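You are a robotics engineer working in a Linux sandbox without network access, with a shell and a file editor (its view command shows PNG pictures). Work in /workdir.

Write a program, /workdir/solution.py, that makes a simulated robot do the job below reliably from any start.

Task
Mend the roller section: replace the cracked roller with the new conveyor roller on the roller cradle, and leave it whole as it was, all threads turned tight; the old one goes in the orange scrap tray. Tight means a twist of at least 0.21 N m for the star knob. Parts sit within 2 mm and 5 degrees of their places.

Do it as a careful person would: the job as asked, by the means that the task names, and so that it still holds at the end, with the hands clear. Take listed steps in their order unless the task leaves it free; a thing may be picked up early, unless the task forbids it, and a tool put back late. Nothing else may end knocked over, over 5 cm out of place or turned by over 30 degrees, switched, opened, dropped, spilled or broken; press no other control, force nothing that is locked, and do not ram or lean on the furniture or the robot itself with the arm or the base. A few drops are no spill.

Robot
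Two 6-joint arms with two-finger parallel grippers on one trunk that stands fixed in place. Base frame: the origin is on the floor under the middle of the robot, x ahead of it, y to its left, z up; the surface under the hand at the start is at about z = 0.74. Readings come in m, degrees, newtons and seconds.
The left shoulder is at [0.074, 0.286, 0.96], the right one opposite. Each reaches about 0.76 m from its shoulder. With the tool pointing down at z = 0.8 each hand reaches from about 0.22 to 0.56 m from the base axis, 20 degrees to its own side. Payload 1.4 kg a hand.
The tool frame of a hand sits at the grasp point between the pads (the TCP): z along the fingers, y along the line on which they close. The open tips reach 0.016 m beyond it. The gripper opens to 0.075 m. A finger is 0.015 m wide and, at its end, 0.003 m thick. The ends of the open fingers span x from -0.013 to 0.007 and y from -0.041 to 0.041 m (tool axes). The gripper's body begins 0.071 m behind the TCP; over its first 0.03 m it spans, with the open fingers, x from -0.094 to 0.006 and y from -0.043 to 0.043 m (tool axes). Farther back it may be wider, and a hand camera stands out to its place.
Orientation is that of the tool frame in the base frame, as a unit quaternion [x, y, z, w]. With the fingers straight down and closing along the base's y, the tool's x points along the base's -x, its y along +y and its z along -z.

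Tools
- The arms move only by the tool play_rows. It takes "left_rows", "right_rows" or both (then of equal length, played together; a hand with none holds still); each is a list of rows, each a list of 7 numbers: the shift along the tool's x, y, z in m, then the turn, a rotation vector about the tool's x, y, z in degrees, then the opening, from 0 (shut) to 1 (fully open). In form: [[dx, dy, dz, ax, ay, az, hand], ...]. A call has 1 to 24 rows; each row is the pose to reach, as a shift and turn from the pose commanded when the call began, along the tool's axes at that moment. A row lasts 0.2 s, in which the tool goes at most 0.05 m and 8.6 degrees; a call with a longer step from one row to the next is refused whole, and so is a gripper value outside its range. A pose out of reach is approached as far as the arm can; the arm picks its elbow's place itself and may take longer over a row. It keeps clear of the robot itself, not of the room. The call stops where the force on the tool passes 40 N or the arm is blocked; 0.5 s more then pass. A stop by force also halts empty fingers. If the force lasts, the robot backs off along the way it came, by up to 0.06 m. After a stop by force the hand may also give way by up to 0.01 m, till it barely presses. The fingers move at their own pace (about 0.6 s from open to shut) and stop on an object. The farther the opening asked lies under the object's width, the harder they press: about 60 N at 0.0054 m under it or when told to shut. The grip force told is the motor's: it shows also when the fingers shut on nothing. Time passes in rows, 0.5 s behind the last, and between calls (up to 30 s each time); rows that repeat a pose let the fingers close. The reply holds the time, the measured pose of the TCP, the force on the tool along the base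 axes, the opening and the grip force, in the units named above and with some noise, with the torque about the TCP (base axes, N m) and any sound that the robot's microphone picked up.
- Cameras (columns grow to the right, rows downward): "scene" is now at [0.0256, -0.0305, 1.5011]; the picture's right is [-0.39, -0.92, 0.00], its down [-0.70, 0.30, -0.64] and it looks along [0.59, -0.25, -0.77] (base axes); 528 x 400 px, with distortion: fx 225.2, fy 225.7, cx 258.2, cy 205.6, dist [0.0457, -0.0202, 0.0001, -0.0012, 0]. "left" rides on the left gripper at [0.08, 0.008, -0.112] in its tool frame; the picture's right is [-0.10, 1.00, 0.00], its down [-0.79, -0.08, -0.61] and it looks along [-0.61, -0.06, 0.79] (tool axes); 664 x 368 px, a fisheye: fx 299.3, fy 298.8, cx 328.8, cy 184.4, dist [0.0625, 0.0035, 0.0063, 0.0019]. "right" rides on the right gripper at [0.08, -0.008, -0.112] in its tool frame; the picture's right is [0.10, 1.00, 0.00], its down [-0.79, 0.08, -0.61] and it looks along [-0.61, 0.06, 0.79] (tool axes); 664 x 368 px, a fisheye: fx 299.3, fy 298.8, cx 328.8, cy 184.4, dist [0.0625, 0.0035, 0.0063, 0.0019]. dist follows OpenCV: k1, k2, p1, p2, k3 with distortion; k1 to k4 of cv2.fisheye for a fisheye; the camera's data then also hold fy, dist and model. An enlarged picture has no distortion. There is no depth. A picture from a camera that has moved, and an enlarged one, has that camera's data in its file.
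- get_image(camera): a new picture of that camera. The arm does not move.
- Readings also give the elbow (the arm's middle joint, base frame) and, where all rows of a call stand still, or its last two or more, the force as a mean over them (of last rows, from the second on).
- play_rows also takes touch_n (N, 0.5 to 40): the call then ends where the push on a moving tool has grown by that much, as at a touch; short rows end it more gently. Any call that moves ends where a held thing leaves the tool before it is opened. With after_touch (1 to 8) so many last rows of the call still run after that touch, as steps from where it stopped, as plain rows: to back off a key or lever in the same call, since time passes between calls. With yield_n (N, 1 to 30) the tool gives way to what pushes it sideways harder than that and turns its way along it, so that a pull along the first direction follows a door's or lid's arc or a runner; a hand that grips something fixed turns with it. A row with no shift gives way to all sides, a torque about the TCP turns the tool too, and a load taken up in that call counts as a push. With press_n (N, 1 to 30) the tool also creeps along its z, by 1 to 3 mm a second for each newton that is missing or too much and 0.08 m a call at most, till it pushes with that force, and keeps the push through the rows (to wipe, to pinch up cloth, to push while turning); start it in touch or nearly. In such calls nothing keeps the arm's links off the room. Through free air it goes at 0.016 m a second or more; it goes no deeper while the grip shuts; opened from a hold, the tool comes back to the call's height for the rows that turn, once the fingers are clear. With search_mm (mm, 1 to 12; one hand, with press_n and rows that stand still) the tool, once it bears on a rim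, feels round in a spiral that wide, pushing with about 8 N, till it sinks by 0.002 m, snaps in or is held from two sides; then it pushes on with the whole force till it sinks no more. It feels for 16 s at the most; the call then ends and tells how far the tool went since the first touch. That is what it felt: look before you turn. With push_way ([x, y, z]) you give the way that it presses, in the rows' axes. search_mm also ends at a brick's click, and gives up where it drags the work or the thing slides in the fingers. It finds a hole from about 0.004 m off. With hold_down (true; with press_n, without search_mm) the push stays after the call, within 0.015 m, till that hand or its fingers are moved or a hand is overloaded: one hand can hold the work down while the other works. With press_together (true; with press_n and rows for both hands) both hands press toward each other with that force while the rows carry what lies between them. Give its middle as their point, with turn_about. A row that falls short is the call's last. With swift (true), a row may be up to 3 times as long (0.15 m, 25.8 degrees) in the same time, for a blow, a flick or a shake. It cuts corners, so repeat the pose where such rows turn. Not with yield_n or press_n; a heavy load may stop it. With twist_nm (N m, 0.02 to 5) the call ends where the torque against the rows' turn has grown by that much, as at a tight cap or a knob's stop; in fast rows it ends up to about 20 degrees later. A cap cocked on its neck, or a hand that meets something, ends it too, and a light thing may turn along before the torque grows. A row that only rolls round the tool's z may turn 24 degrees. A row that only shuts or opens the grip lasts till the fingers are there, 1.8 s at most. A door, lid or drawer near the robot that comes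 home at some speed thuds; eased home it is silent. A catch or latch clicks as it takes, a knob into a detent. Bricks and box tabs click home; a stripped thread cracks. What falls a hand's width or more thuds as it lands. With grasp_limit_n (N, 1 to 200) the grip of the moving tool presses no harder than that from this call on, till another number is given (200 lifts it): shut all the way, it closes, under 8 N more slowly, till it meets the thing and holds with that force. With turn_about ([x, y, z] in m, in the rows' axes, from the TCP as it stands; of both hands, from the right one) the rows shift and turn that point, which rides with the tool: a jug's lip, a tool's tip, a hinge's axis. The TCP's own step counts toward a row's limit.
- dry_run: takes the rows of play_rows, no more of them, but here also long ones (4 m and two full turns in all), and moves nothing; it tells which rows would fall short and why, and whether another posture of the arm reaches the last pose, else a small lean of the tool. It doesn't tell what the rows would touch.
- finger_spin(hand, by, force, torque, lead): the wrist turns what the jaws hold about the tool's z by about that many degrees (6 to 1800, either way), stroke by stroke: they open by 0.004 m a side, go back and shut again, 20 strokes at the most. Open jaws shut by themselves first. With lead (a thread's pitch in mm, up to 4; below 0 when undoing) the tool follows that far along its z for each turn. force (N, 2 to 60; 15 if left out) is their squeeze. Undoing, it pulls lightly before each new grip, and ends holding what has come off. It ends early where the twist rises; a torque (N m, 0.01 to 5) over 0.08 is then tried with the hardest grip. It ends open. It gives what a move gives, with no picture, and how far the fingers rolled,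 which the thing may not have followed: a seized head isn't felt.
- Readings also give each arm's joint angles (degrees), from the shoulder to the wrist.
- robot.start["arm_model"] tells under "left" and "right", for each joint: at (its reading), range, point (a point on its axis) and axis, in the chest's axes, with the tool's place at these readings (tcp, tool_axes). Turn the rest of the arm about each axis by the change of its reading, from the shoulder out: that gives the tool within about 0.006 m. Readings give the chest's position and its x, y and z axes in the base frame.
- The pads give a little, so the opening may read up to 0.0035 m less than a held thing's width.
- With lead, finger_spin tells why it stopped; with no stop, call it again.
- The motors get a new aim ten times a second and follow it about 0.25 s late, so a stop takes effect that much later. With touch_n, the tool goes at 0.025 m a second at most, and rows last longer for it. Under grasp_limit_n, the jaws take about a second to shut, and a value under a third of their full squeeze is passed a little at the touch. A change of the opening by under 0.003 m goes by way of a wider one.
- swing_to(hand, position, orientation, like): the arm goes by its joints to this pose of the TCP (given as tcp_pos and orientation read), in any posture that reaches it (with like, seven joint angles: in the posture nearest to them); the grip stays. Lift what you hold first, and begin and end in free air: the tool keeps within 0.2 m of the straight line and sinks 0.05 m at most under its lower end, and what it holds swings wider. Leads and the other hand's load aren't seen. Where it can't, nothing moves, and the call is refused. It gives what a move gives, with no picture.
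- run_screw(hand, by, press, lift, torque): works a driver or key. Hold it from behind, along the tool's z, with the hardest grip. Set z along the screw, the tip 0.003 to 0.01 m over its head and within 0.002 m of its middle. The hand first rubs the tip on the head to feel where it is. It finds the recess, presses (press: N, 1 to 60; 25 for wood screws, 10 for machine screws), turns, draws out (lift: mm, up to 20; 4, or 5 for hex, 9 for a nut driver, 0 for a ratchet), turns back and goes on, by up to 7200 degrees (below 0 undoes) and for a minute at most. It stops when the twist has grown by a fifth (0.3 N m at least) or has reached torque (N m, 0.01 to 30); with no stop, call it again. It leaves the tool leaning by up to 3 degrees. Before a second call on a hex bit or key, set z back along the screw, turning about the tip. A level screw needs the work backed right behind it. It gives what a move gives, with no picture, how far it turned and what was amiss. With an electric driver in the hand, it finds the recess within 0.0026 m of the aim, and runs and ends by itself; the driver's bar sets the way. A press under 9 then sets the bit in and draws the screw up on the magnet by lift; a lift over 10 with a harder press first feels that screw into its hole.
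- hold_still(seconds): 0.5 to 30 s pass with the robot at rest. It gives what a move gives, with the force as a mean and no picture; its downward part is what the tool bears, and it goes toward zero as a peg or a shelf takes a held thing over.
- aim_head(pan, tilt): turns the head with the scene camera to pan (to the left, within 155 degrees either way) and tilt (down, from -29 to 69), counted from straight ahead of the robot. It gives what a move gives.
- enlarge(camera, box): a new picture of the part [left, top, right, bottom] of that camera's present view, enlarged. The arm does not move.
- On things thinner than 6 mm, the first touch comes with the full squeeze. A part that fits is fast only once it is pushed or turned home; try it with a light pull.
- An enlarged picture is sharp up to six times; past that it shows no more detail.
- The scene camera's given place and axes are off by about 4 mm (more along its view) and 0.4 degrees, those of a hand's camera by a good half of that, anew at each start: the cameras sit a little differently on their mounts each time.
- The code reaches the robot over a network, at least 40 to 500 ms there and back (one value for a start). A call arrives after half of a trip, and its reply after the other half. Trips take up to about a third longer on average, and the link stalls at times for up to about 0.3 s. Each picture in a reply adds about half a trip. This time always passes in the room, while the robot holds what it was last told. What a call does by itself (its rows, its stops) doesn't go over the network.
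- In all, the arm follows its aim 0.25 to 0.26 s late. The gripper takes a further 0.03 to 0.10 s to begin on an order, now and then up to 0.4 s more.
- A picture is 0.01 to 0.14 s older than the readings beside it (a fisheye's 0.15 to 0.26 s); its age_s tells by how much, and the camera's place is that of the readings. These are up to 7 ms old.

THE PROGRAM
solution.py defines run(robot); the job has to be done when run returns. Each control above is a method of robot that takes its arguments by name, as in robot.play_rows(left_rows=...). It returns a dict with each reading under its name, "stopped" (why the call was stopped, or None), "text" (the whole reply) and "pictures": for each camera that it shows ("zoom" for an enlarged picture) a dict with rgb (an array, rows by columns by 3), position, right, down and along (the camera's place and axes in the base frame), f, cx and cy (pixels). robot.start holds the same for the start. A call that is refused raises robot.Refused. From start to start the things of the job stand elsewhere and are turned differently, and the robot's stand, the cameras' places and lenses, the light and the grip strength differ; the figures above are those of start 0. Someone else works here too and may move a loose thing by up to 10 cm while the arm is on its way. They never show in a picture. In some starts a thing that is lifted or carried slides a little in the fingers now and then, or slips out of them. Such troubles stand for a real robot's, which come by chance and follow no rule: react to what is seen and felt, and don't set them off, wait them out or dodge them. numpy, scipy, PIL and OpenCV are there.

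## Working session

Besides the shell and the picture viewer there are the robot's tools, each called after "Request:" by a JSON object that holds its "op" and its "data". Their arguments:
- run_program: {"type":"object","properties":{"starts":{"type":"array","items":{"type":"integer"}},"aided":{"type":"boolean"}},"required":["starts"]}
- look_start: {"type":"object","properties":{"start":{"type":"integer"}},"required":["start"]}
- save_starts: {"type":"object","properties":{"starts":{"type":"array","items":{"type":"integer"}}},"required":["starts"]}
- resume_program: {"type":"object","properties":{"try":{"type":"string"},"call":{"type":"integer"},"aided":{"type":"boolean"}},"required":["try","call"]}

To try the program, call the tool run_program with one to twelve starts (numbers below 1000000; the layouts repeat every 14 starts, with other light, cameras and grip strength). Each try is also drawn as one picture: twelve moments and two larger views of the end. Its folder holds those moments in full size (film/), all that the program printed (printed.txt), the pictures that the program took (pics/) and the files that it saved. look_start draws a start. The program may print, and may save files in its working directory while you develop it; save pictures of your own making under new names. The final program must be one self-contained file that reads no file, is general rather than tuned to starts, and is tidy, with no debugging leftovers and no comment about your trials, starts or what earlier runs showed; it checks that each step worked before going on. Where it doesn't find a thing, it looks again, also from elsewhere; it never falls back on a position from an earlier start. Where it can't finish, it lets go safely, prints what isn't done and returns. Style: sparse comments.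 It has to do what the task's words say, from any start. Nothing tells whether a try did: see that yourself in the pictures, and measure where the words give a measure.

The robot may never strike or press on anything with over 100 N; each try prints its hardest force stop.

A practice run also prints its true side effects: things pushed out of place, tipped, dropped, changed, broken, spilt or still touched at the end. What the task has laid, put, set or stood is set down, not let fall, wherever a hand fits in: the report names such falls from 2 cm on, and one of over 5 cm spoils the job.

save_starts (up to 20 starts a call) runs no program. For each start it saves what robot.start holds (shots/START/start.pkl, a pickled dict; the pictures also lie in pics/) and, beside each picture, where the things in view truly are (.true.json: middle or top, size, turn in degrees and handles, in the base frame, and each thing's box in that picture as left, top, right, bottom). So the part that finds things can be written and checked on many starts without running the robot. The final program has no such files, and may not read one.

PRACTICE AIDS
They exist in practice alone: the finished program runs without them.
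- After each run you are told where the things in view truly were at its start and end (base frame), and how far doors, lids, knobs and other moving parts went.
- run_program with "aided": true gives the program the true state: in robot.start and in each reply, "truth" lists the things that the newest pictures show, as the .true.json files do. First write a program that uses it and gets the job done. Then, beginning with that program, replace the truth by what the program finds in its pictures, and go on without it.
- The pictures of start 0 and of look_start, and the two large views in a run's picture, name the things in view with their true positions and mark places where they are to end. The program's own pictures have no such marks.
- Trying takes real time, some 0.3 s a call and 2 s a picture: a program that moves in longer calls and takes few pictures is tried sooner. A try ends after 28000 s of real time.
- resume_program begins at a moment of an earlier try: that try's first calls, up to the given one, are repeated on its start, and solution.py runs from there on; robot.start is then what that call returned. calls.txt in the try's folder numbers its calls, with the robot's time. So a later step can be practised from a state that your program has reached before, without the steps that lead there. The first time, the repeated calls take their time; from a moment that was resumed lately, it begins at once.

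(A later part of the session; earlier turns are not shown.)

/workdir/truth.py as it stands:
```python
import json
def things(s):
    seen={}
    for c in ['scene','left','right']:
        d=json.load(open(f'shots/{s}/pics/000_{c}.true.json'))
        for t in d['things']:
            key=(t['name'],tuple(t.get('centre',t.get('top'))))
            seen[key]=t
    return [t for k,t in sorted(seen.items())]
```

View /workdir/pics/sc.png

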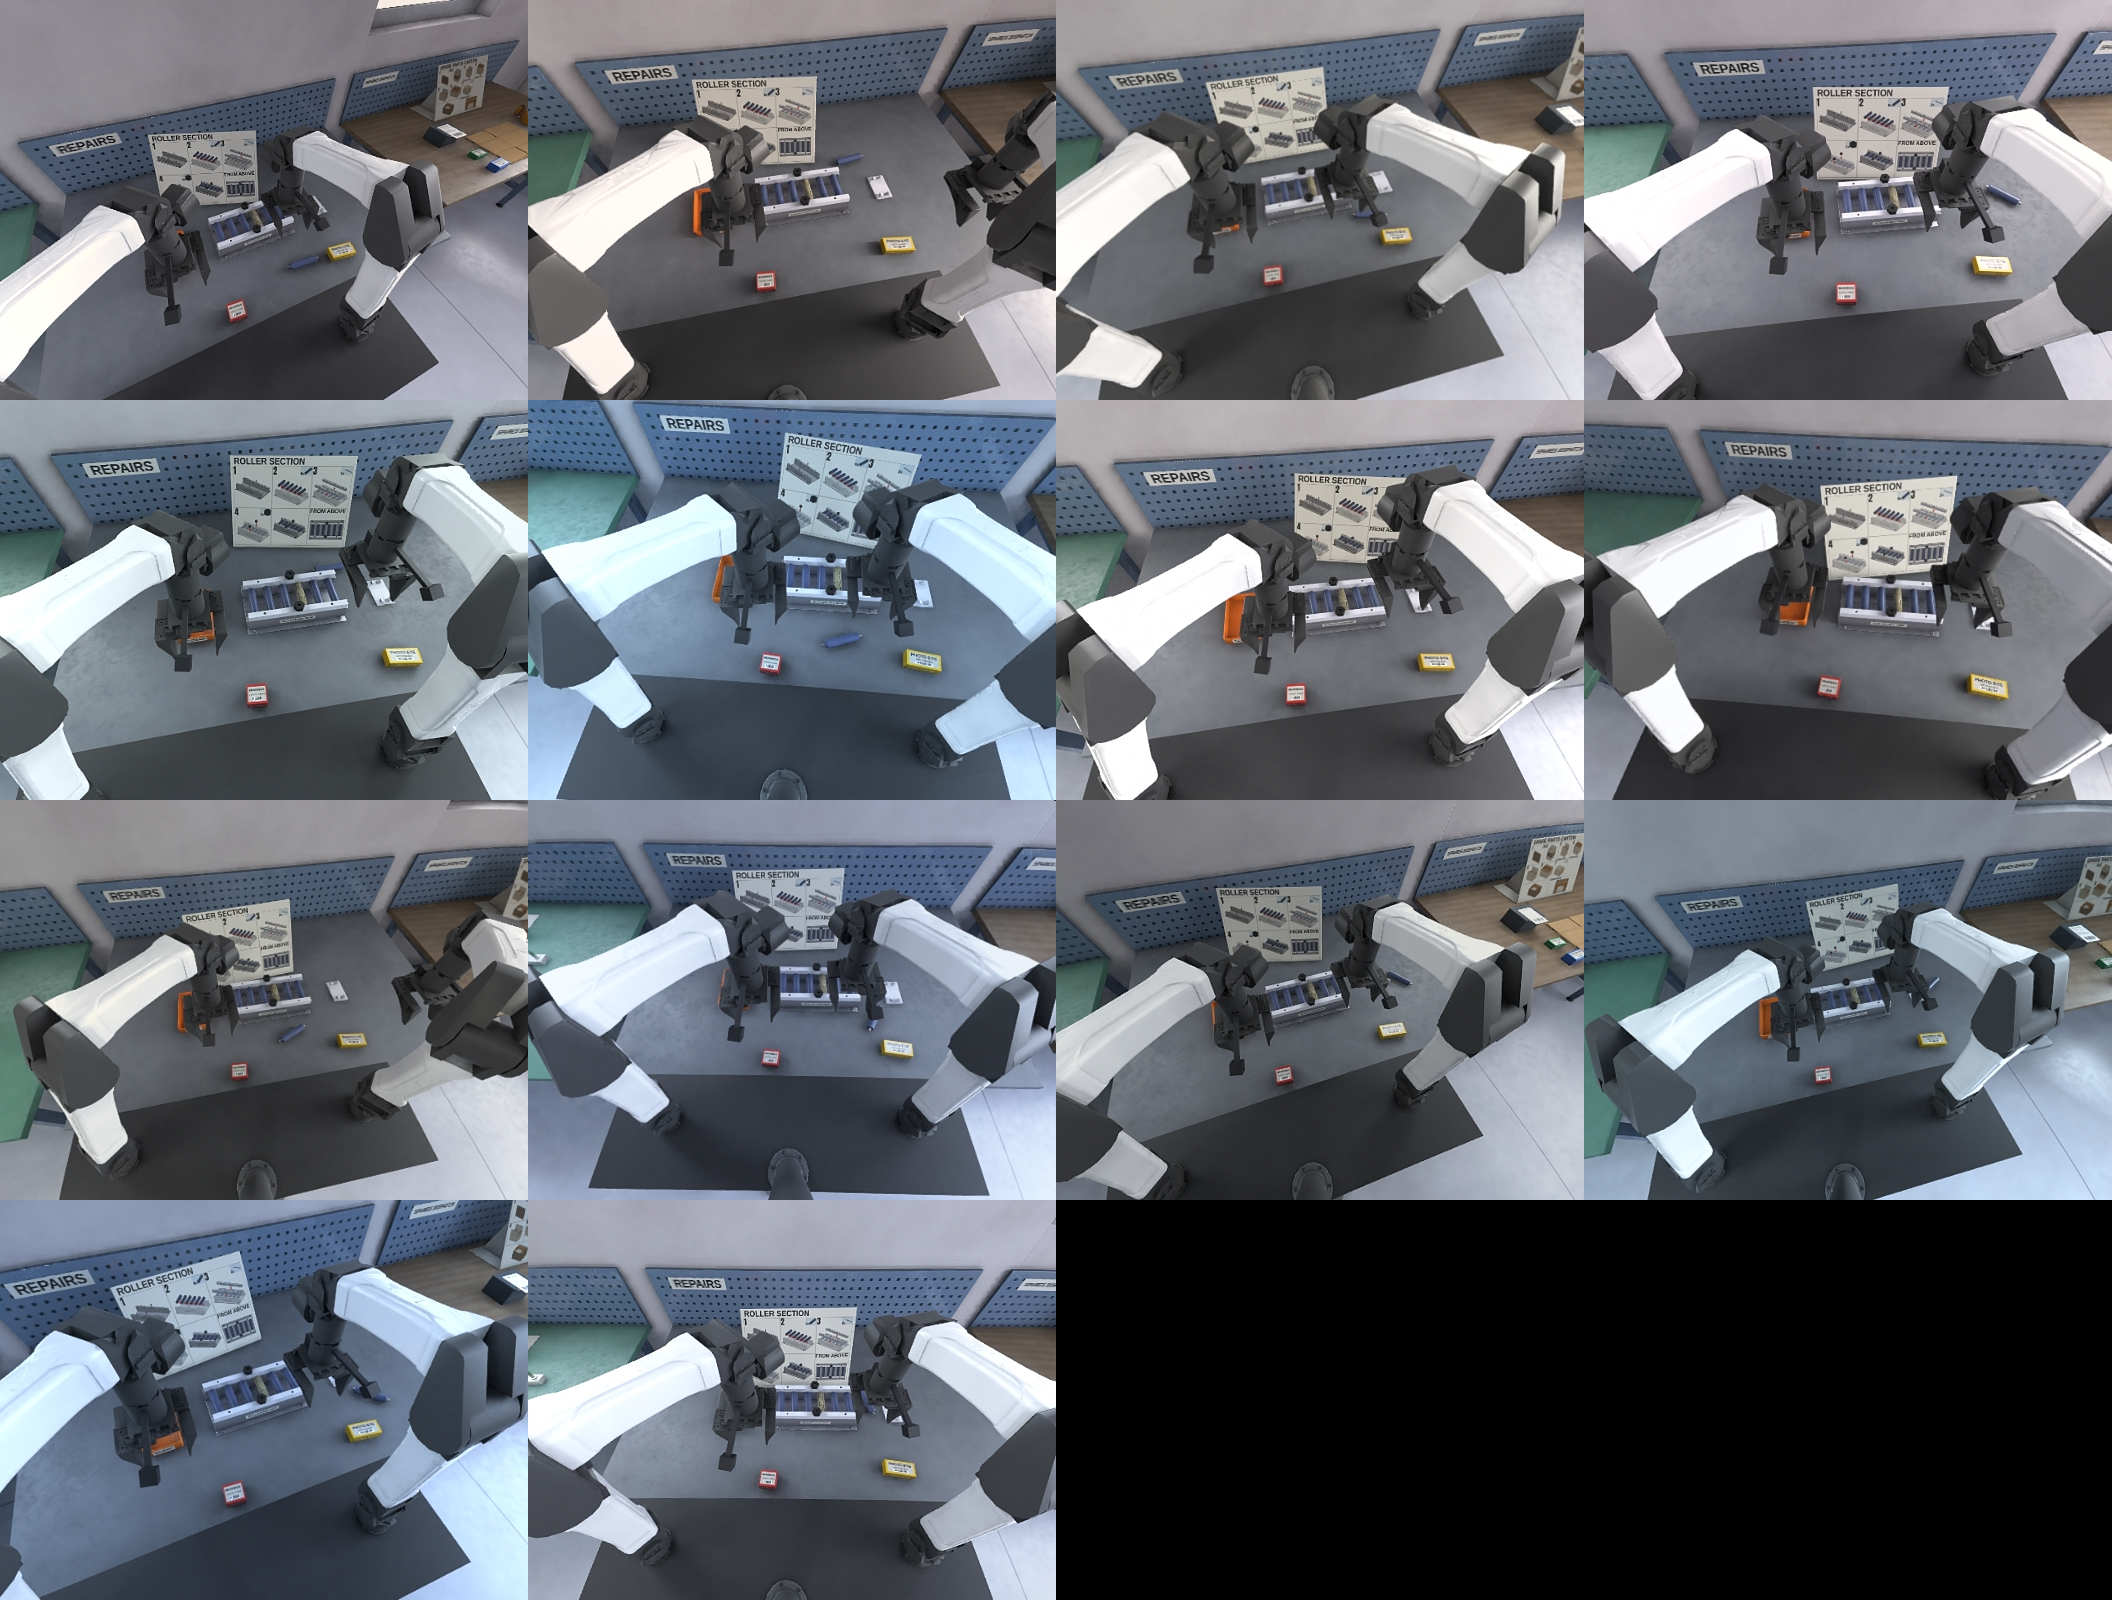

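```bash
cd /workdir; cat > solution.py <<'E'
import numpy as np, cv2, pickle
def run(robot):
    r = robot.enlarge(camera='scene', box=[160, 70, 300, 170])
    print(r['text']); print({k:v for k,v in r['pictures']['zoom'].items() if k!='rgb'}, r['pictures']['zoom']['rgb'].shape)
    r = robot.play_rows(left_rows=[[0,0.04*i,0,0,0,0,1] for i in range(1,8)])
    print(r['text']); print(r['pictures'].keys())
    r = robot.enlarge(camera='scene', box=[160, 70, 300, 170])
    r = robot.enlarge(camera='scene', box=[220, 150, 330, 235])
    r = robot.enlarge(camera='scene', box=[310, 140, 400, 210])
    r = robot.enlarge(camera='scene', box=[160, 80, 230, 130])
    r = robot.enlarge(camera='scene', box=[230, 75, 295, 125])
    r = robot.enlarge(camera='scene', box=[165, 115, 235, 170])
    r = robot.get_image(camera='scene')
    print(r['text'])
    r = robot.hold_still(seconds=5)
    print(r['text'])
    r = robot.get_image(camera='scene')
E
```

```text
(no output)
```

Request:
{"op": "run_program", "data": {"starts": [1], "aided": true}}

```text
start 1: the program ran to its end; ended at 11 s after 11 calls; force stops 0; side effects: none; picture: runs/003_start1/film.png
truly, at the start (base frame, m): conveyor roller middle [0.515, -0.023, 0.785], turned -90.0 degrees; conveyor roller middle [0.515, -0.074, 0.785], turned -90.0 degrees; conveyor roller middle [0.515, -0.125, 0.785], turned -90.0 degrees; conveyor roller middle [0.662, -0.376, 0.752], turned -171.0 degrees; conveyor roller middle [0.515, -0.226, 0.785], turned -90.0 degrees; conveyor roller middle [0.515, -0.277, 0.785], turned -90.0 degrees; guide rail middle [0.455, -0.15, 0.8], turned -90.0 degrees; guide rail middle [0.575, -0.15, 0.8], turned -90.0 degrees; star knob middle [0.455, -0.15,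 0.82], turned -90.0 degrees; star knob middle [0.575, -0.15, 0.82], turned -90.0 degrees; cracked roller middle [0.515, -0.175, 0.785], turned -90.0 degrees; orange scrap tray top [0.515, 0.16, 0.744], turned -90.0 degrees; bearing box middle [0.24, 0.01, 0.757], turned -95.0 degrees; photo eye box middle [0.28, -0.41, 0.755], turned -98.0 degrees; scrap tray middle [0.515, 0.16, 0.757], turned -90.0 degrees; roller cradle middle [0.515, -0.45, 0.749], turned -90.0 degrees
truly, at the end (base frame, m): conveyor roller middle [0.515, -0.023, 0.785], turned -90.0 degrees; conveyor roller middle [0.515, -0.074, 0.785], turned -90.0 degrees; conveyor roller middle [0.515, -0.125, 0.785], turned -90.0 degrees; conveyor roller middle [0.662, -0.376, 0.752], turned -171.0 degrees; conveyor roller middle [0.515, -0.226, 0.785], turned -90.0 degrees; conveyor roller middle [0.515, -0.277, 0.785], turned -90.0 degrees; guide rail middle [0.455, -0.15, 0.8], turned -90.0 degrees; guide rail middle [0.575, -0.15, 0.8], turned -90.0 degrees; star knob middle [0.455, -0.15, 0.82], turned -90.0 degrees; star knob middle [0.575, -0.15, 0.82], turned -90.0 degrees; cracked roller middle [0.515, -0.175, 0.785], turned -90.0 degrees; orange scrap tray top [0.515, 0.16, 0.744], turned -90.0 degrees; photo eye box middle [0.28, -0.41, 0.755], turned -98.0 degrees; roller cradle middle [0.515, -0.45, 0.749], turned -90.0 degrees; scrap tray middle [0.515, 0.16, 0.757], turned -90.0 degrees; bearing box middle [0.24, 0.01, 0.757], turned -95.0 degrees
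3.80 times; it has an f, cx and cy of its own
{'position': array([ 0.0233, -0.0127,  1.4919]), 'right': array([-0.1811, -0.9835,  0.    ]), 'down': array([-0.8265,  0.1522, -0.542 ]), 'along': array([ 0.533 , -0.0982, -0.8404]), 'f': 953.5, 'cx': 369.3, 'cy': 520.2, 'age_s': 0.041} (399, 528, 3)
t: 2.4
left_tcp_pos: [0.2675, 0.3296, 0.9912]
left_orientation: [0.0, 1.0, 0.004, 0.0]
left_ft_force: [-1.0, 0.0, -0.9]
left_moment: [0.05, 0.0, 0.0]
left_opening: 0.0751
left_grip_force: 0.0
left_joint angles: [-6.4, -4.1, 0.0, 106.1, 78.0, 90.5, -6.4]
left_elbow: [0.062, 0.2974, 1.2242]
right_tcp_pos: [0.2269, -0.4976, 0.9908]
right_orientation: [0.001, 1.0, -0.007, 0.0]
right_ft_force: [-0.4, -0.5, 0.3]
right_moment: [-0.02, 0.0, 0.02]
right_opening: 0.075
right_grip_force: 0.1
right_joint angles: [-42.8, 3.2, 0.0, 98.8, 77.4, 90.6, -42.8]
right_elbow: [0.0837, -0.3242, 1.227]
left joints allow a turn about the tool's z of: [120.0, -130.0]
chest position: [-0.0, -0.0002, 0.96]
chest axes: [[1.0, 0.0, 0.0], [0.0, 1.0, 0.0], [0.0, 0.0, 1.0]]
head pan, tilt: [-10.4, 57.2]
dict_keys([])
taken
t: 10.5
left_tcp_pos: [0.2677, 0.3295, 0.9913]
left_orientation: [0.0, 1.0, 0.004, 0.0]
left_ft_force: [0.3, 0.1, -0.4]
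left_mean force: [0.01, -0.03, -0.08]
left_moment: [0.03, -0.01, 0.02]
left_opening: 0.0751
left_grip_force: 0.1
left_joint angles: [-6.4, -4.1, 0.0, 106.0, 78.0, 90.5, -6.4]
left_elbow: [0.062, 0.2974, 1.2242]
right_tcp_pos: [0.2269, -0.4976, 0.9908]
right_orientation: [0.001, 1.0, -0.007, 0.0]
right_ft_force: [0.7, -0.3, 0.5]
right_mean force: [0.03, -0.13, 0.09]
right_moment: [0.0, 0.0, 0.04]
right_opening: 0.075
right_grip_force: 0.0
right_joint angles: [-42.8, 3.2, 0.0, 98.8, 77.4, 90.6, -42.8]
right_elbow: [0.0837, -0.3242, 1.227]
chest position: [-0.0, -0.0002, 0.96]
chest axes: [[1.0, 0.0, 0.0], [0.0, 1.0, 0.0], [0.0, 0.0, 1.0]]
head pan, tilt: [-10.4, 57.2]
```

```bash
cd /workdir; ls -R runs/003_start1; cat runs/003_start1/calls.txt; cd runs/003_start1/pics; python3 -c "
import cv2,glob,numpy as np
fs=sorted(glob.glob('*zoom*.png'))
ims=[cv2.resize(cv2.imread(f),(660,500)) for f in fs[1:7]]
cv2.imwrite('/workdir/pics/a.png',np.vstack([np.hstack(ims[:3]),np.hstack(ims[3:6])]))
"
```

```text
runs/003_start1:
calls.txt
film
film.png
pics
printed.txt
solution.py

runs/003_start1/film:
00_0s.png
01_0s.png
02_5s.png
03_5s.png
04_5s.png
05_11s.png
06_11s.png
07_11s.png
08_11s.png
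09_11s.png
10_11s.png
11_11s.png

runs/003_start1/pics:
000_left.json
000_left.png
000_right.json
000_right.png
000_scene.json
000_scene.png
001_zoom.json
001_zoom.png
003_zoom.json
003_zoom.png
004_zoom.json
004_zoom.png
005_zoom.json
005_zoom.png
006_zoom.json
006_zoom.png
007_zoom.json
007_zoom.png
008_zoom.json
008_zoom.png
009_scene.json
009_scene.png
012_scene.json
012_scene.png
1 0.1 s enlarge
2 2.4 s play_rows
3 2.6 s enlarge
4 2.9 s enlarge
5 3.2 s enlarge
6 3.6 s enlarge
7 4.0 s enlarge
8 4.3 s enlarge
9 4.6 s get_image
10 10.5 s hold_still
11 10.7 s get_image
```

View /workdir/pics/a.png

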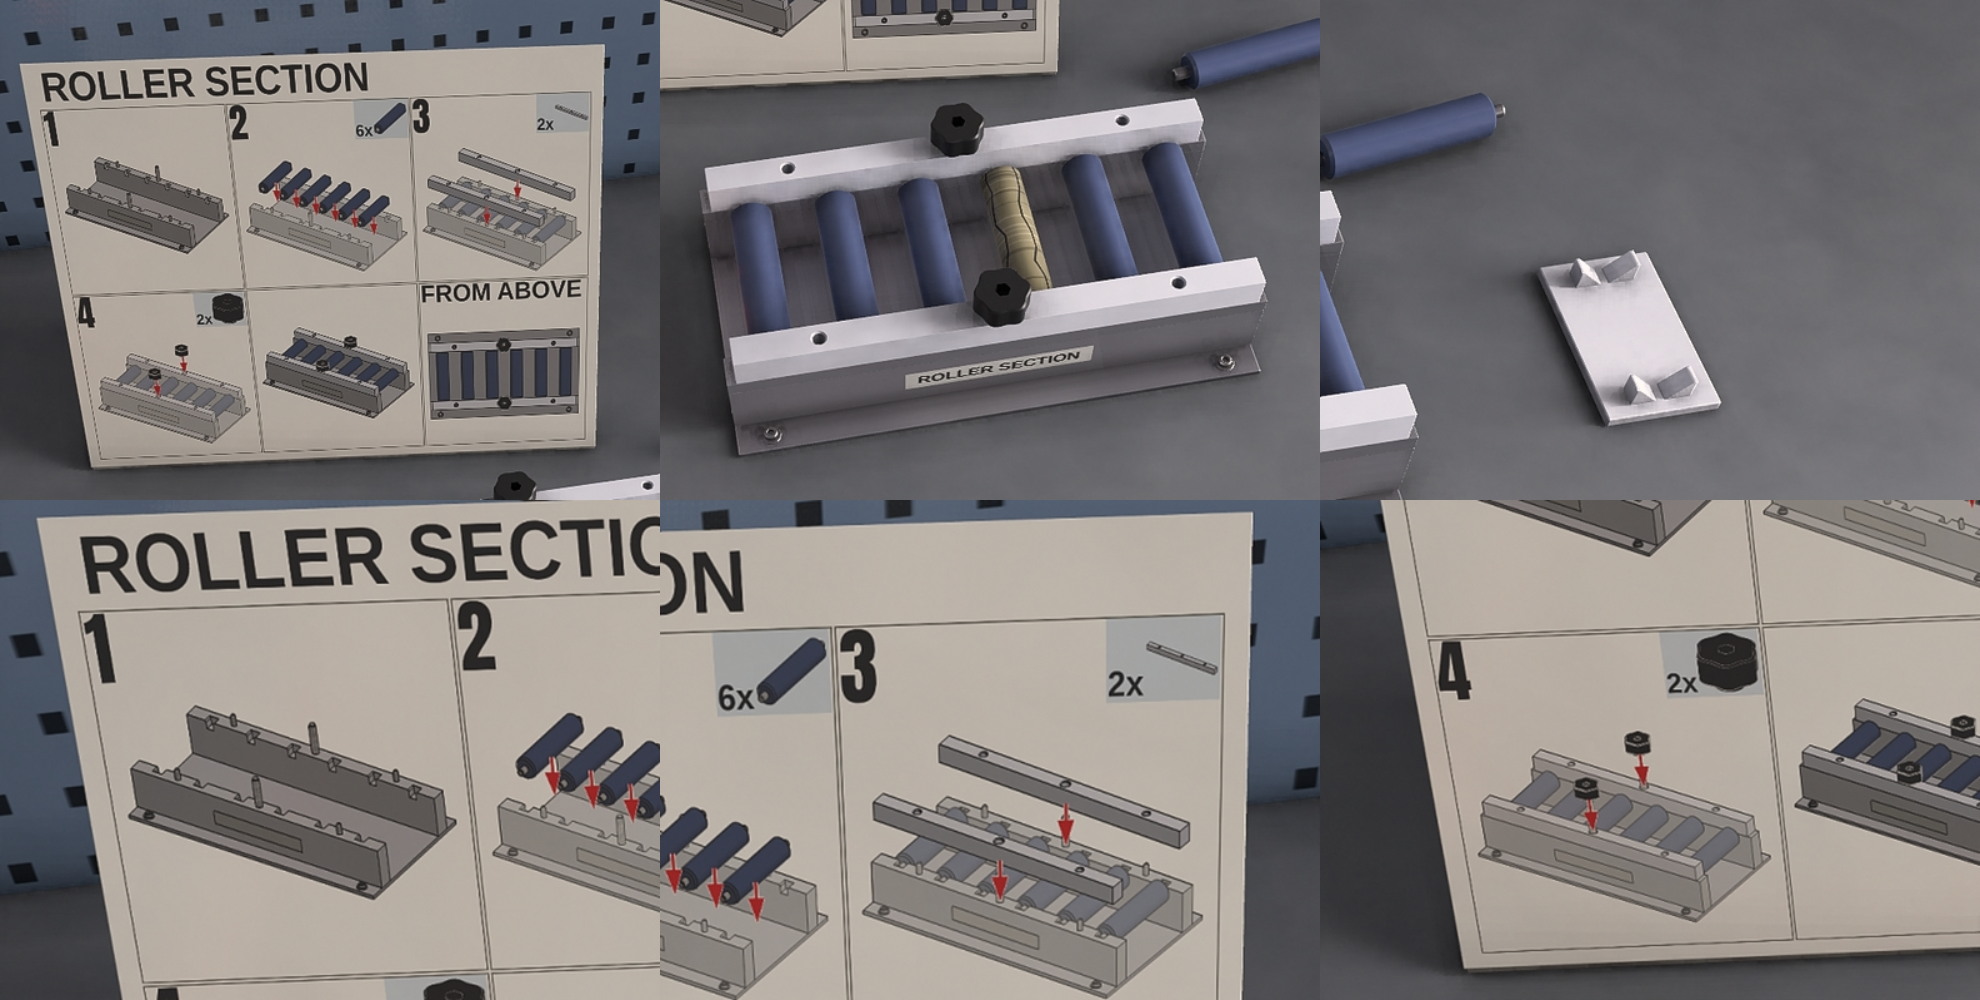

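Request:
{"op": "save_starts", "data": {"starts": [14,15,16,17,18,19,20,21,22,23,24,25,26,27,28,29,30,31,32,33]}}

```text
shots/14: start.pkl, pics/000_scene.true.json, pics/000_right.true.json, pics/000_left.true.json
shots/15: start.pkl, pics/000_scene.true.json, pics/000_right.true.json, pics/000_left.true.json
shots/16: start.pkl, pics/000_scene.true.json, pics/000_right.true.json, pics/000_left.true.json
shots/17: start.pkl, pics/000_scene.true.json, pics/000_right.true.json, pics/000_left.true.json
shots/18: start.pkl, pics/000_scene.true.json, pics/000_right.true.json, pics/000_left.true.json
shots/19: start.pkl, pics/000_scene.true.json, pics/000_right.true.json, pics/000_left.true.json
shots/20: start.pkl, pics/000_scene.true.json, pics/000_right.true.json, pics/000_left.true.json
shots/21: start.pkl, pics/000_scene.true.json, pics/000_right.true.json, pics/000_left.true.json
shots/22: start.pkl, pics/000_scene.true.json, pics/000_right.true.json, pics/000_left.true.json
shots/23: start.pkl, pics/000_scene.true.json, pics/000_right.true.json, pics/000_left.true.json
shots/24: start.pkl, pics/000_scene.true.json, pics/000_right.true.json, pics/000_left.true.json
shots/25: start.pkl, pics/000_scene.true.json, pics/000_right.true.json, pics/000_left.true.json
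shots/26: start.pkl, pics/000_scene.true.json, pics/000_right.true.json, pics/000_left.true.json
shots/27: start.pkl, pics/000_scene.true.json, pics/000_right.true.json, pics/000_left.true.json
shots/28: start.pkl, pics/000_scene.true.json, pics/000_right.true.json, pics/000_left.true.json
shots/29: start.pkl, pics/000_scene.true.json, pics/000_right.true.json, pics/000_left.true.json
shots/30: start.pkl, pics/000_scene.true.json, pics/000_right.true.json, pics/000_left.true.json
shots/31: start.pkl, pics/000_scene.true.json, pics/000_right.true.json, pics/000_left.true.json
shots/32: start.pkl, pics/000_scene.true.json, pics/000_right.true.json, pics/000_left.true.json
shots/33: start.pkl, pics/000_scene.true.json, pics/000_right.true.json, pics/000_left.true.json
```

```bash
cd /workdir; python3 -c "
from truth import *
import pickle
for s in range(34):
    d=pickle.load(open(f'shots/{s}/start.pkl','rb'))
    T=things(s)
    print(s,s%14,[ (t['name'][:6],t.get('centre'),t['yaw'],t.get('tilt')) for t in T if (t['name']=='conveyor roller' and t['centre'][2]<0.78) or t['name'] in('cracked roller','roller cradle')], d['right_tcp_pos'])
"; cat runs/003_start1/printed.txt | head -5
```

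```text
0 0 [('convey', [0.3, -0.313, 0.753], 175.0, 163), ('cracke', [0.515, -0.225, 0.785], -90.0, 0), ('roller', [0.515, -0.5, 0.749], -90.0, 0)] [0.307, -0.2487, 0.992]
1 1 [('convey', [0.662, -0.376, 0.752], -171.0, 0), ('cracke', [0.515, -0.175, 0.785], -90.0, 0), ('roller', [0.515, -0.45, 0.749], -90.0, 0)] [0.2269, -0.4976, 0.9908]
2 2 [('convey', [0.382, -0.305, 0.752], 167.0, 0), ('cracke', [0.515, -0.125, 0.785], -90.0, 0), ('roller', [0.515, -0.4, 0.749], -90.0, 0)] [0.2883, -0.1683, 0.9919]
3 3 [('convey', [0.522, -0.602, 0.752], -45.0, 0), ('cracke', [0.515, -0.225, 0.785], -90.0, 0), ('roller', [0.515, -0.5, 0.749], -90.0, 0)] [0.2974, -0.259, 0.992]
4 4 [('convey', [0.64, -0.361, 0.752], -179.0, 0), ('cracke', [0.515, -0.225, 0.785], -90.0, 0), ('roller', [0.515, -0.5, 0.749], -90.0, 0)] [0.3261, -0.3124, 1.0124]
5 5 [('convey', [0.328, -0.141, 0.752], 19.0, 0), ('cracke', [0.515, -0.125, 0.785], -90.0, 0), ('roller', [0.515, -0.4, 0.749], -90.0, 0)] [0.2922, -0.1612, 0.9921]
6 6 [('convey', [0.611, -0.451, 0.752], 170.0, 0), ('cracke', [0.515, -0.175, 0.785], -90.0, 0), ('roller', [0.515, -0.45, 0.749], -90.0, 0)] [0.3114, -0.2435, 1.0308]
7 7 [('convey', [0.671, -0.376, 0.752], 66.0, 0), ('cracke', [0.515, -0.125, 0.785], -90.0, 0), ('roller', [0.515, -0.4, 0.749], -90.0, 0)] [0.3336, -0.2108, 0.9921]
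8 8 [('convey', [0.35, -0.205, 0.752], -157.0, 0), ('cracke', [0.515, -0.175, 0.785], -90.0, 0), ('roller', [0.515, -0.45, 0.749], -90.0, 0)] [0.226, -0.4971, 0.9912]
9 9 [('convey', [0.4, -0.311, 0.752], 59.0, 0), ('cracke', [0.515, -0.125, 0.785], -90.0, 0), ('roller', [0.515, -0.4, 0.749], -90.0, 0)] [0.3006, -0.146, 0.9922]
10 10 [('convey', [0.503, -0.568, 0.752], -56.0, 45), ('cracke', [0.515, -0.175, 0.785], -90.0, 0), ('roller', [0.531, -0.48, 0.749], -54.0, 0)] [0.305, -0.2495, 0.9919]
11 11 [('convey', [0.53, -0.529, 0.752], -148.0, 0), ('cracke', [0.515, -0.175, 0.785], -90.0, 0), ('roller', [0.515, -0.448, 0.749], -90.0, 0)] [0.3117, -0.242, 0.9921]
12 12 [('convey', [0.39, -0.559, 0.752], 135.0, 0), ('cracke', [0.515, -0.225, 0.785], -90.0, 0), ('roller', [0.515, -0.5, 0.749], -90.0, 0)] [0.3021, -0.2888, 0.9919]
13 13 [('convey', [0.55, -0.308, 0.752], 110.0, 0), ('cracke', [0.515, -0.125, 0.785], -90.0, 0), ('roller', [0.515, -0.4, 0.749], -90.0, 0)] [0.3258, -0.2214, 0.9917]
14 0 [('convey', [0.3, -0.313, 0.753], 175.0, 163), ('cracke', [0.515, -0.225, 0.785], -90.0, 0), ('roller', [0.515, -0.5, 0.749], -90.0, 0)] [0.3234, -0.2728, 0.9921]
15 1 [('convey', [0.662, -0.376, 0.752], -171.0, 0), ('cracke', [0.515, -0.175, 0.785], -90.0, 0), ('roller', [0.515, -0.45, 0.749], -90.0, 0)] [0.2264, -0.4972, 0.9907]
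16 2 [('convey', [0.382, -0.305, 0.752], 167.0, 0), ('cracke', [0.515, -0.125, 0.785], -90.0, 0), ('roller', [0.515, -0.4, 0.749], -90.0, 0)] [0.2449, -0.481, 0.9913]
17 3 [('convey', [0.522, -0.602, 0.752], -45.0, 0), ('cracke', [0.515, -0.225, 0.785], -90.0, 0), ('roller', [0.515, -0.5, 0.749], -90.0, 0)] [0.2086, -0.5149, 0.9915]
18 4 [('convey', [0.64, -0.361, 0.752], -179.0, 0), ('cracke', [0.515, -0.225, 0.785], -90.0, 0), ('roller', [0.515, -0.5, 0.749], -90.0, 0)] [0.2092, -0.5138, 0.9918]
19 5 [('convey', [0.328, -0.141, 0.752], 19.0, 0), ('cracke', [0.515, -0.125, 0.785], -90.0, 0), ('roller', [0.515, -0.4, 0.749], -90.0, 0)] [0.245, -0.4805, 0.9909]
20 6 [('convey', [0.611, -0.451, 0.752], 170.0, 0), ('cracke', [0.515, -0.175, 0.785], -90.0, 0), ('roller', [0.515, -0.45, 0.749], -90.0, 0)] [0.3107, -0.2443, 0.9921]
21 7 [('convey', [0.671, -0.376, 0.752], 66.0, 0), ('cracke', [0.515, -0.125, 0.785], -90.0, 0), ('roller', [0.515, -0.4, 0.749], -90.0, 0)] [0.2448, -0.4815, 0.992]
22 8 [('convey', [0.35, -0.205, 0.752], -157.0, 0), ('cracke', [0.515, -0.175, 0.785], -90.0, 0), ('roller', [0.515, -0.45, 0.749], -90.0, 0)] [0.2261, -0.497, 0.9908]
23 9 [('convey', [0.4, -0.311, 0.752], 59.0, 0), ('cracke', [0.515, -0.125, 0.785], -90.0, 0), ('roller', [0.515, -0.4, 0.749], -90.0, 0)] [0.2465, -0.4821, 0.9918]
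24 10 [('convey', [0.503, -0.568, 0.752], -56.0, 45), ('cracke', [0.515, -0.175, 0.785], -90.0, 0), ('roller', [0.531, -0.48, 0.749], -54.0, 0)] [0.2247, -0.4954, 1.0267]
25 11 [('convey', [0.53, -0.529, 0.752], -148.0, 0), ('cracke', [0.515, -0.175, 0.785], -90.0, 0), ('roller', [0.515, -0.448, 0.749], -90.0, 0)] [0.3289, -0.2179, 0.9922]
26 12 [('convey', [0.39, -0.559, 0.752], 135.0, 0), ('cracke', [0.515, -0.225, 0.785], -90.0, 0), ('roller', [0.515, -0.5, 0.749], -90.0, 0)] [0.3004, -0.256, 0.992]
27 13 [('convey', [0.55, -0.308, 0.752], 110.0, 0), ('cracke', [0.515, -0.125, 0.785], -90.0, 0), ('roller', [0.515, -0.4, 0.749], -90.0, 0)] [0.3311, -0.2133, 0.9916]
28 0 [('convey', [0.3, -0.313, 0.753], 175.0, 163), ('cracke', [0.515, -0.225, 0.785], -90.0, 0), ('roller', [0.515, -0.5, 0.749], -90.0, 0)] [0.301, -0.2555, 0.9921]
29 1 [('convey', [0.662, -0.376, 0.752], -171.0, 0), ('cracke', [0.515, -0.175, 0.785], -90.0, 0), ('roller', [0.515, -0.45, 0.749], -90.0, 0)] [0.322, -0.2287, 0.9921]
30 2 [('convey', [0.382, -0.305, 0.752], 167.0, 0), ('cracke', [0.515, -0.125, 0.785], -90.0, 0), ('roller', [0.515, -0.4, 0.749], -90.0, 0)] [0.2444, -0.4806, 0.9914]
31 3 [('convey', [0.522, -0.602, 0.752], -45.0, 0), ('cracke', [0.515, -0.225, 0.785], -90.0, 0), ('roller', [0.515, -0.5, 0.749], -90.0, 0)] [0.2084, -0.5141, 0.9913]
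32 4 [('convey', [0.64, -0.361, 0.752], -179.0, 0), ('cracke', [0.515, -0.225, 0.785], -90.0, 0), ('roller', [0.515, -0.5, 0.749], -90.0, 0)] [0.3028, -0.253, 0.9921]
33 5 [('convey', [0.328, -0.141, 0.752], 19.0, 0), ('cracke', [0.515, -0.125, 0.785], -90.0, 0), ('roller', [0.515, -0.4, 0.749], -90.0, 0)] [0.2986, -0.152, 0.9925]
3.80 times; it has an f, cx and cy of its own
{'position': array([ 0.0233, -0.0127,  1.4919]), 'right': array([-0.1811, -0.9835,  0.    ]), 'down': array([-0.8265,  0.1522, -0.542 ]), 'along': array([ 0.533 , -0.0982, -0.8404]), 'f': 953.5, 'cx': 369.3, 'cy': 520.2, 'age_s': 0.041} (399, 528, 3)
t: 2.4
left_tcp_pos: [0.2675, 0.3296, 0.9912]
left_orientation: [0.0, 1.0, 0.004, 0.0]
```

```bash
cd /workdir; cat > kin.py <<'E'
import numpy as np, pickle
from scipy.spatial.transform import Rotation as Rot
J=[0,1,3,4,5,6]
def rot(v): return Rot.from_rotvec(v).as_matrix()
class Chain:
    def __init__(s,start,hand):
        m=start['arm_model'][hand]; c=np.array(start['chest position'])
        s.q0=np.radians(m['at'])[J]; s.lim=np.radians(m['range'])[J]
        s.p=np.array(m['point'])[J]+c; s.a=np.array(m['axis'])[J]; s.a/=np.linalg.norm(s.a,axis=1)[:,None]
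        s.tcp=np.array(m['tcp'])+c; s.R=Rot.from_matrix(np.array(m['tool_axes']).T).as_matrix()
    def fk(s,q):
        R=np.eye(3); t=np.zeros(3); P=[];A=[]
        for p,a,d in zip(s.p,s.a,q-s.q0):
            P.append(R@p+t);A.append(R@a)
            Q=rot(a*d); t=t+R@(p-Q@p); R=R@Q
        x=R@s.tcp+t; P=np.array(P);A=np.array(A)
        return x,R@s.R,np.vstack([np.cross(A,x-P).T,A.T]),P
    def ik(s,x,R,q=None):
        q=s.q0.copy() if q is None else q.copy()
        for i in range(100):
            y,Q,Jm,P=s.fk(q)
            e=np.r_[x-y,0.2*Rot.from_matrix(R@Q.T).as_rotvec()]; Jm[3:]*=0.2
            if np.linalg.norm(e)<1e-5: break
            dq=np.linalg.solve(Jm.T@Jm+1e-4*np.eye(6),Jm.T@e); dq*=min(1,0.3/np.abs(dq).max())
            q=np.clip(q+dq,s.lim[:,0],s.lim[:,1])
        return q,np.linalg.norm(e)
DOWN=np.diag([-1.,1,-1])
def ori(yaw,tilt): return rot([0,0,np.radians(yaw)])@rot([0,-np.radians(tilt),0])@DOWN
E
python3 -c "
from kin import *
d=pickle.load(open('shots/0/start.pkl','rb'))
c=Chain(d,'right')
np.set_printoptions(precision=1,suppress=True,linewidth=200)
print(ori(0,30)[:,2])
for name,x in [('far-.1',[.575,-.1,.822]),('far-.2',[.575,-.2,.822]),('near-.1',[.455,-.1,.822]),('roller',[.515,-.125,.785]),('new',[.671,-.376,.752]),('tray',[.48,.17,.76]),('tray2',[.515,.21,.76])]:
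    print(name)
    for tilt in [0,10,20,30,40,50,60]:
        row=[]
        for yaw in range(-90,121,15):
            q,e=c.ik(np.array(x),ori(yaw,tilt))
            row.append('%4d'%np.degrees(q[2]) if e<1e-3 else '   .')
        print('  ',tilt,''.join(row))
q,e=c.ik(np.array([.575,-.1,.822]),ori(0,30)); print(np.degrees(q))
print(np.array(c.fk(q)[3])*1000)
"

```

```text
[ 0.5  0.  -0.9]
far-.1
   0    .   .   .   .   .   .   .   .   .   .   .   .   .   .   .
   10    .   .   .   .   .   .   .   .   .   .   .   .   .   .   .
   20    .   .   .   .  13  31  37  40  40  36  29   .   .   .   .
   30    .   .   .  28  49  59  65  67  67  64  57  46  19   .   .
   40    .   .   .  44  64  75  82  85  84  81  73  61  38   .   .
   50    .   .   .  53  75  87  95  98  98  94  86  72  47   .   .
   60    .   .   .  60  84  97 105 109 108 104  95  81  53   .   .
far-.2
   0   33   .   .   .   .   .   .   .   .   .   .   .   .  25  40
   10   20  18  15  13  13  13  13  13  13  13  13  13  17  19  20
   20    .  24  39  48  53  57  59  59  58  55  50  43  33   .   .
   30    .  23  49  62  70  76  79  79  78  73  66  55  38   .   .
   40    .   .  55  72  83  90  94  95  92  87  78  64  41   .   .
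   50    .   .  60  81  94 102 106 107 104  98  88  71  41   .   .
   60    .   .  63  88 103 111 116 117 114 107  96  76  38   .   .
near-.1
   0   85  81  77  72  67  63  60  58  58  59  61  65  69  74  79
   10   78  78  78  78  78  78  78  77  77  77  78  78  78  78  78
   20    .  74  78  83  87  90  92  93  93  93  91  88  85  81  77
   30    .  68  78  87  94 100 104 106 107 106 103  98  91  83  74
   40    .  61  76  89 101 109 115 118 119 117 113 106  96  84  70
   50    .   .  72  91 106 118 125 129 130 128 122 113 100  84  64
   60    .   .  67  92 111 125 133 137 138 136 130 120 104  82   .
roller
   0   68  63  56  49  42  34  26  20  21  28  35  43  50  57  64
   10   61  61  61  60  60  60  60  60  60  60  60  60  60  61  61
   20   51  58  64  69  73  77  79  80  80  78  76  72  68  62  56
   30    .  52  65  76  84  90  93  95  95  93  89  82  74  63  49
   40    .  44  65  81  92 101 106 108 108 105  99  90  78  61  38
   50    .   .  63  85 100 110 116 119 118 115 108  97  81  58   .
   60    .   .  59  88 106 117 124 127 127 123 115 103  83  51   .
new
   0    .   .   .   .   .   .   .   .   .   .   .   .   .   .   .
   10    .   .   .   .   .   .   .   .   .   .   .   .   .   .   .
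   20    .   .   .   .   .   .   .   .   .   .   .   .   .   .   .
   30    .   .   .   .   .  21  22   .   .   .   .   .   .   .   .
   40    .   .   .  41  54  59  59  54  42   .   .   .   .   .   .
   50    .   .  38  60  71  76  76  71  61  40   .   .   .   .   .
   60    .   .  53  72  82  87  87  82  73  54   .   .   .   .   .
tray
   0    .   .   .   .   .   .   .   .   .   .   .   .   .   .   .
   10    .   .   .   .   .   .   .   .   .   .   .   .   .   .   .
   20    .   .   .   .   .   .   .   .   .   .   .   .   .   .   .
   30    .   .   .   .   .   .   .   .   .   .   .   .   .   .   .
   40    .   .   .   .   .   .   .  32  46  50  48  40   .   .   .
   50    .   .   .   .   .   .  34  57  66  70  68  62  47   .   .
   60    .   .   .   .   .   .  52  70  79  82  81  74  61  29   .
tray2
   0    .   .   .   .   .   .   .   .   .   .   .   .   .   .   .
   10    .   .   .   .   .   .   .   .   .   .   .   .   .   .   .
   20    .   .   .   .   .   .   .   .   .   .   .   .   .   .   .
   30    .   .   .   .   .   .   .   .   .   .   .   .   .   .   .
   40    .   .   .   .   .   .   .   .   .   .   .   .   .   .   .
   50    .   .   .   .   .   .   .   .  21  34  30   .   .   .   .
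   60    .   .   .   .   .   .   .  35  52  57  55  44   .   .   .
[ 23.   53.4  65.1  33.6 101.3  20.2]
[[  60.  -299.9  919.1]
 [  78.4 -292.1  960. ]
 [ 273.5 -209.1 1117.3]
 [ 498.  -113.6 1053.4]
 [ 562.   -86.4 1006.6]
 [ 547.6 -100.   957.5]]
```

View /workdir/runs/003_start1/film.png

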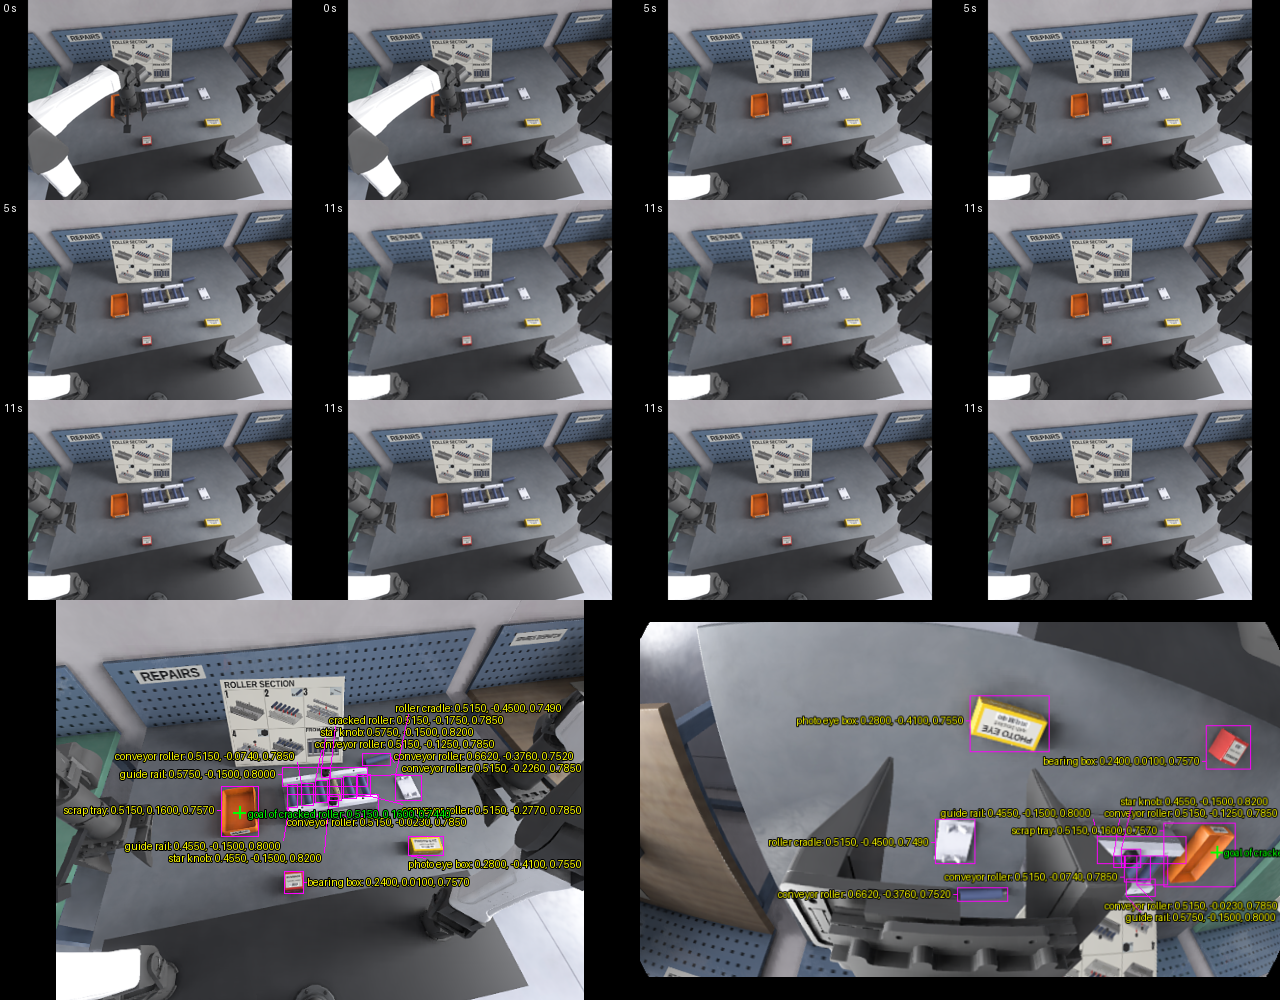

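```bash
mkdir -p /workdir/src; cd /workdir; cat > src/dev.py <<'E'
import pickle as _pickle
class Logged:
    def __init__(s, robot):
        s.r = robot; s.start = robot.start; s.Refused = robot.Refused; s.n = 0
        s.f = open('log.pkl', 'wb'); _pickle.dump(('start', {}, dict(robot.start)), s.f); s.f.flush()
    def note(s, k, v):
        _pickle.dump(('note', k, v), s.f); s.f.flush()
    def __getattr__(s, k):
        fn = getattr(s.r, k)
        def call(**kw):
            out = fn(**kw); s.n += 1
            _pickle.dump((k, kw, dict(out)), s.f); s.f.flush()
            return out
        return call
E
cat > src/x0.py <<'E'
import numpy as np, cv2
from scipy.spatial.transform import Rotation as Rot
np.set_printoptions(precision=4,suppress=True,linewidth=200)
def rot(v): return Rot.from_rotvec(v).as_matrix()
DOWN=np.diag([-1.,1,-1])
def ori(yaw,tilt=0): return rot([0,0,np.radians(yaw)])@rot([0,-np.radians(tilt),0])@DOWN
class Arm:
    def __init__(s,robot,hand):
        s.r=robot; s.h=hand; s.last=robot.start; s.g=1.0
    def pose(s):
        return np.array(s.last[s.h+'_tcp_pos']), Rot.from_quat(s.last[s.h+'_orientation']).as_matrix()
    def play(s,rows,**kw):
        s.last=s.r.play_rows(**{s.h+'_rows':[[float(v) for v in r] for r in rows]},**kw); return s.last
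    def go(s,p,R,step=0.04,turn=8,**kw):
        while True:
            p0,R0=s.pose()
            d=R0.T@(np.array(p)-p0); w=np.degrees(Rot.from_matrix(R0.T@R).as_rotvec())
            n=max(1,int(np.ceil(max(np.linalg.norm(d)/step,np.linalg.norm(w)/turn))))
            r=s.play([[*(d*i/n),*(w*i/n),s.g] for i in range(1,min(n,24)+1)],**kw)
            if n<=24 or r['stopped']: break
        p0,R0=s.pose()
        print('go',s.h,'err mm',(p0-p)*1000,'deg',np.degrees(Rot.from_matrix(R0@R.T).as_rotvec()),'F',r[s.h+'_ft_force'],r[s.h+'_moment'],r['stopped'])
        return r
E
cat > src/x1.py <<'E'
def run(robot):
    robot=Logged(robot)
    L=Arm(robot,'left'); A=Arm(robot,'right')
    L.go([0.25,0.40,1.0],ori(0))
    yc=-0.15
    robot.get_image(camera='scene')
    robot.enlarge(camera='scene', box=[230, 155, 325, 227])
    for p,yaw,tilt in [([.40,yc,.95],0,0),([.455,yc,.90],0,0),([.455,yc,.86],0,0),([.455,yc,.86],30,0),([.455,yc,.86],60,0),([.455,yc,.86],90,0),([.455,yc-.05,.90],90,0),([.455,yc,.86],45,0),([.455,yc,.86],0,0),([.455,yc,.86],-45,0),([.455,yc,.86],-80,0),([.455,yc+.05,.9],-80,0),([.5,yc,.9],0,20),([.53,yc,.87],0,20),([.40,yc,.87],0,0),([.35,yc,.87],0,-10)]:
        A.go(p,ori(yaw,tilt)); A.go(p,ori(yaw,tilt))
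        robot.get_image(camera='right')
    A.go([.455,yc,.86],ori(0))
    for g in [1,.7,.45,.25,0]:
        A.g=g; r=A.play([[0,0,0,0,0,0,g]]*3); print(r['text'])
        robot.get_image(camera='right')
        robot.enlarge(camera='right',box=[210,100,450,300])
E
cat src/dev.py src/x0.py src/x1.py > solution.py
```

```text
(no output)
```

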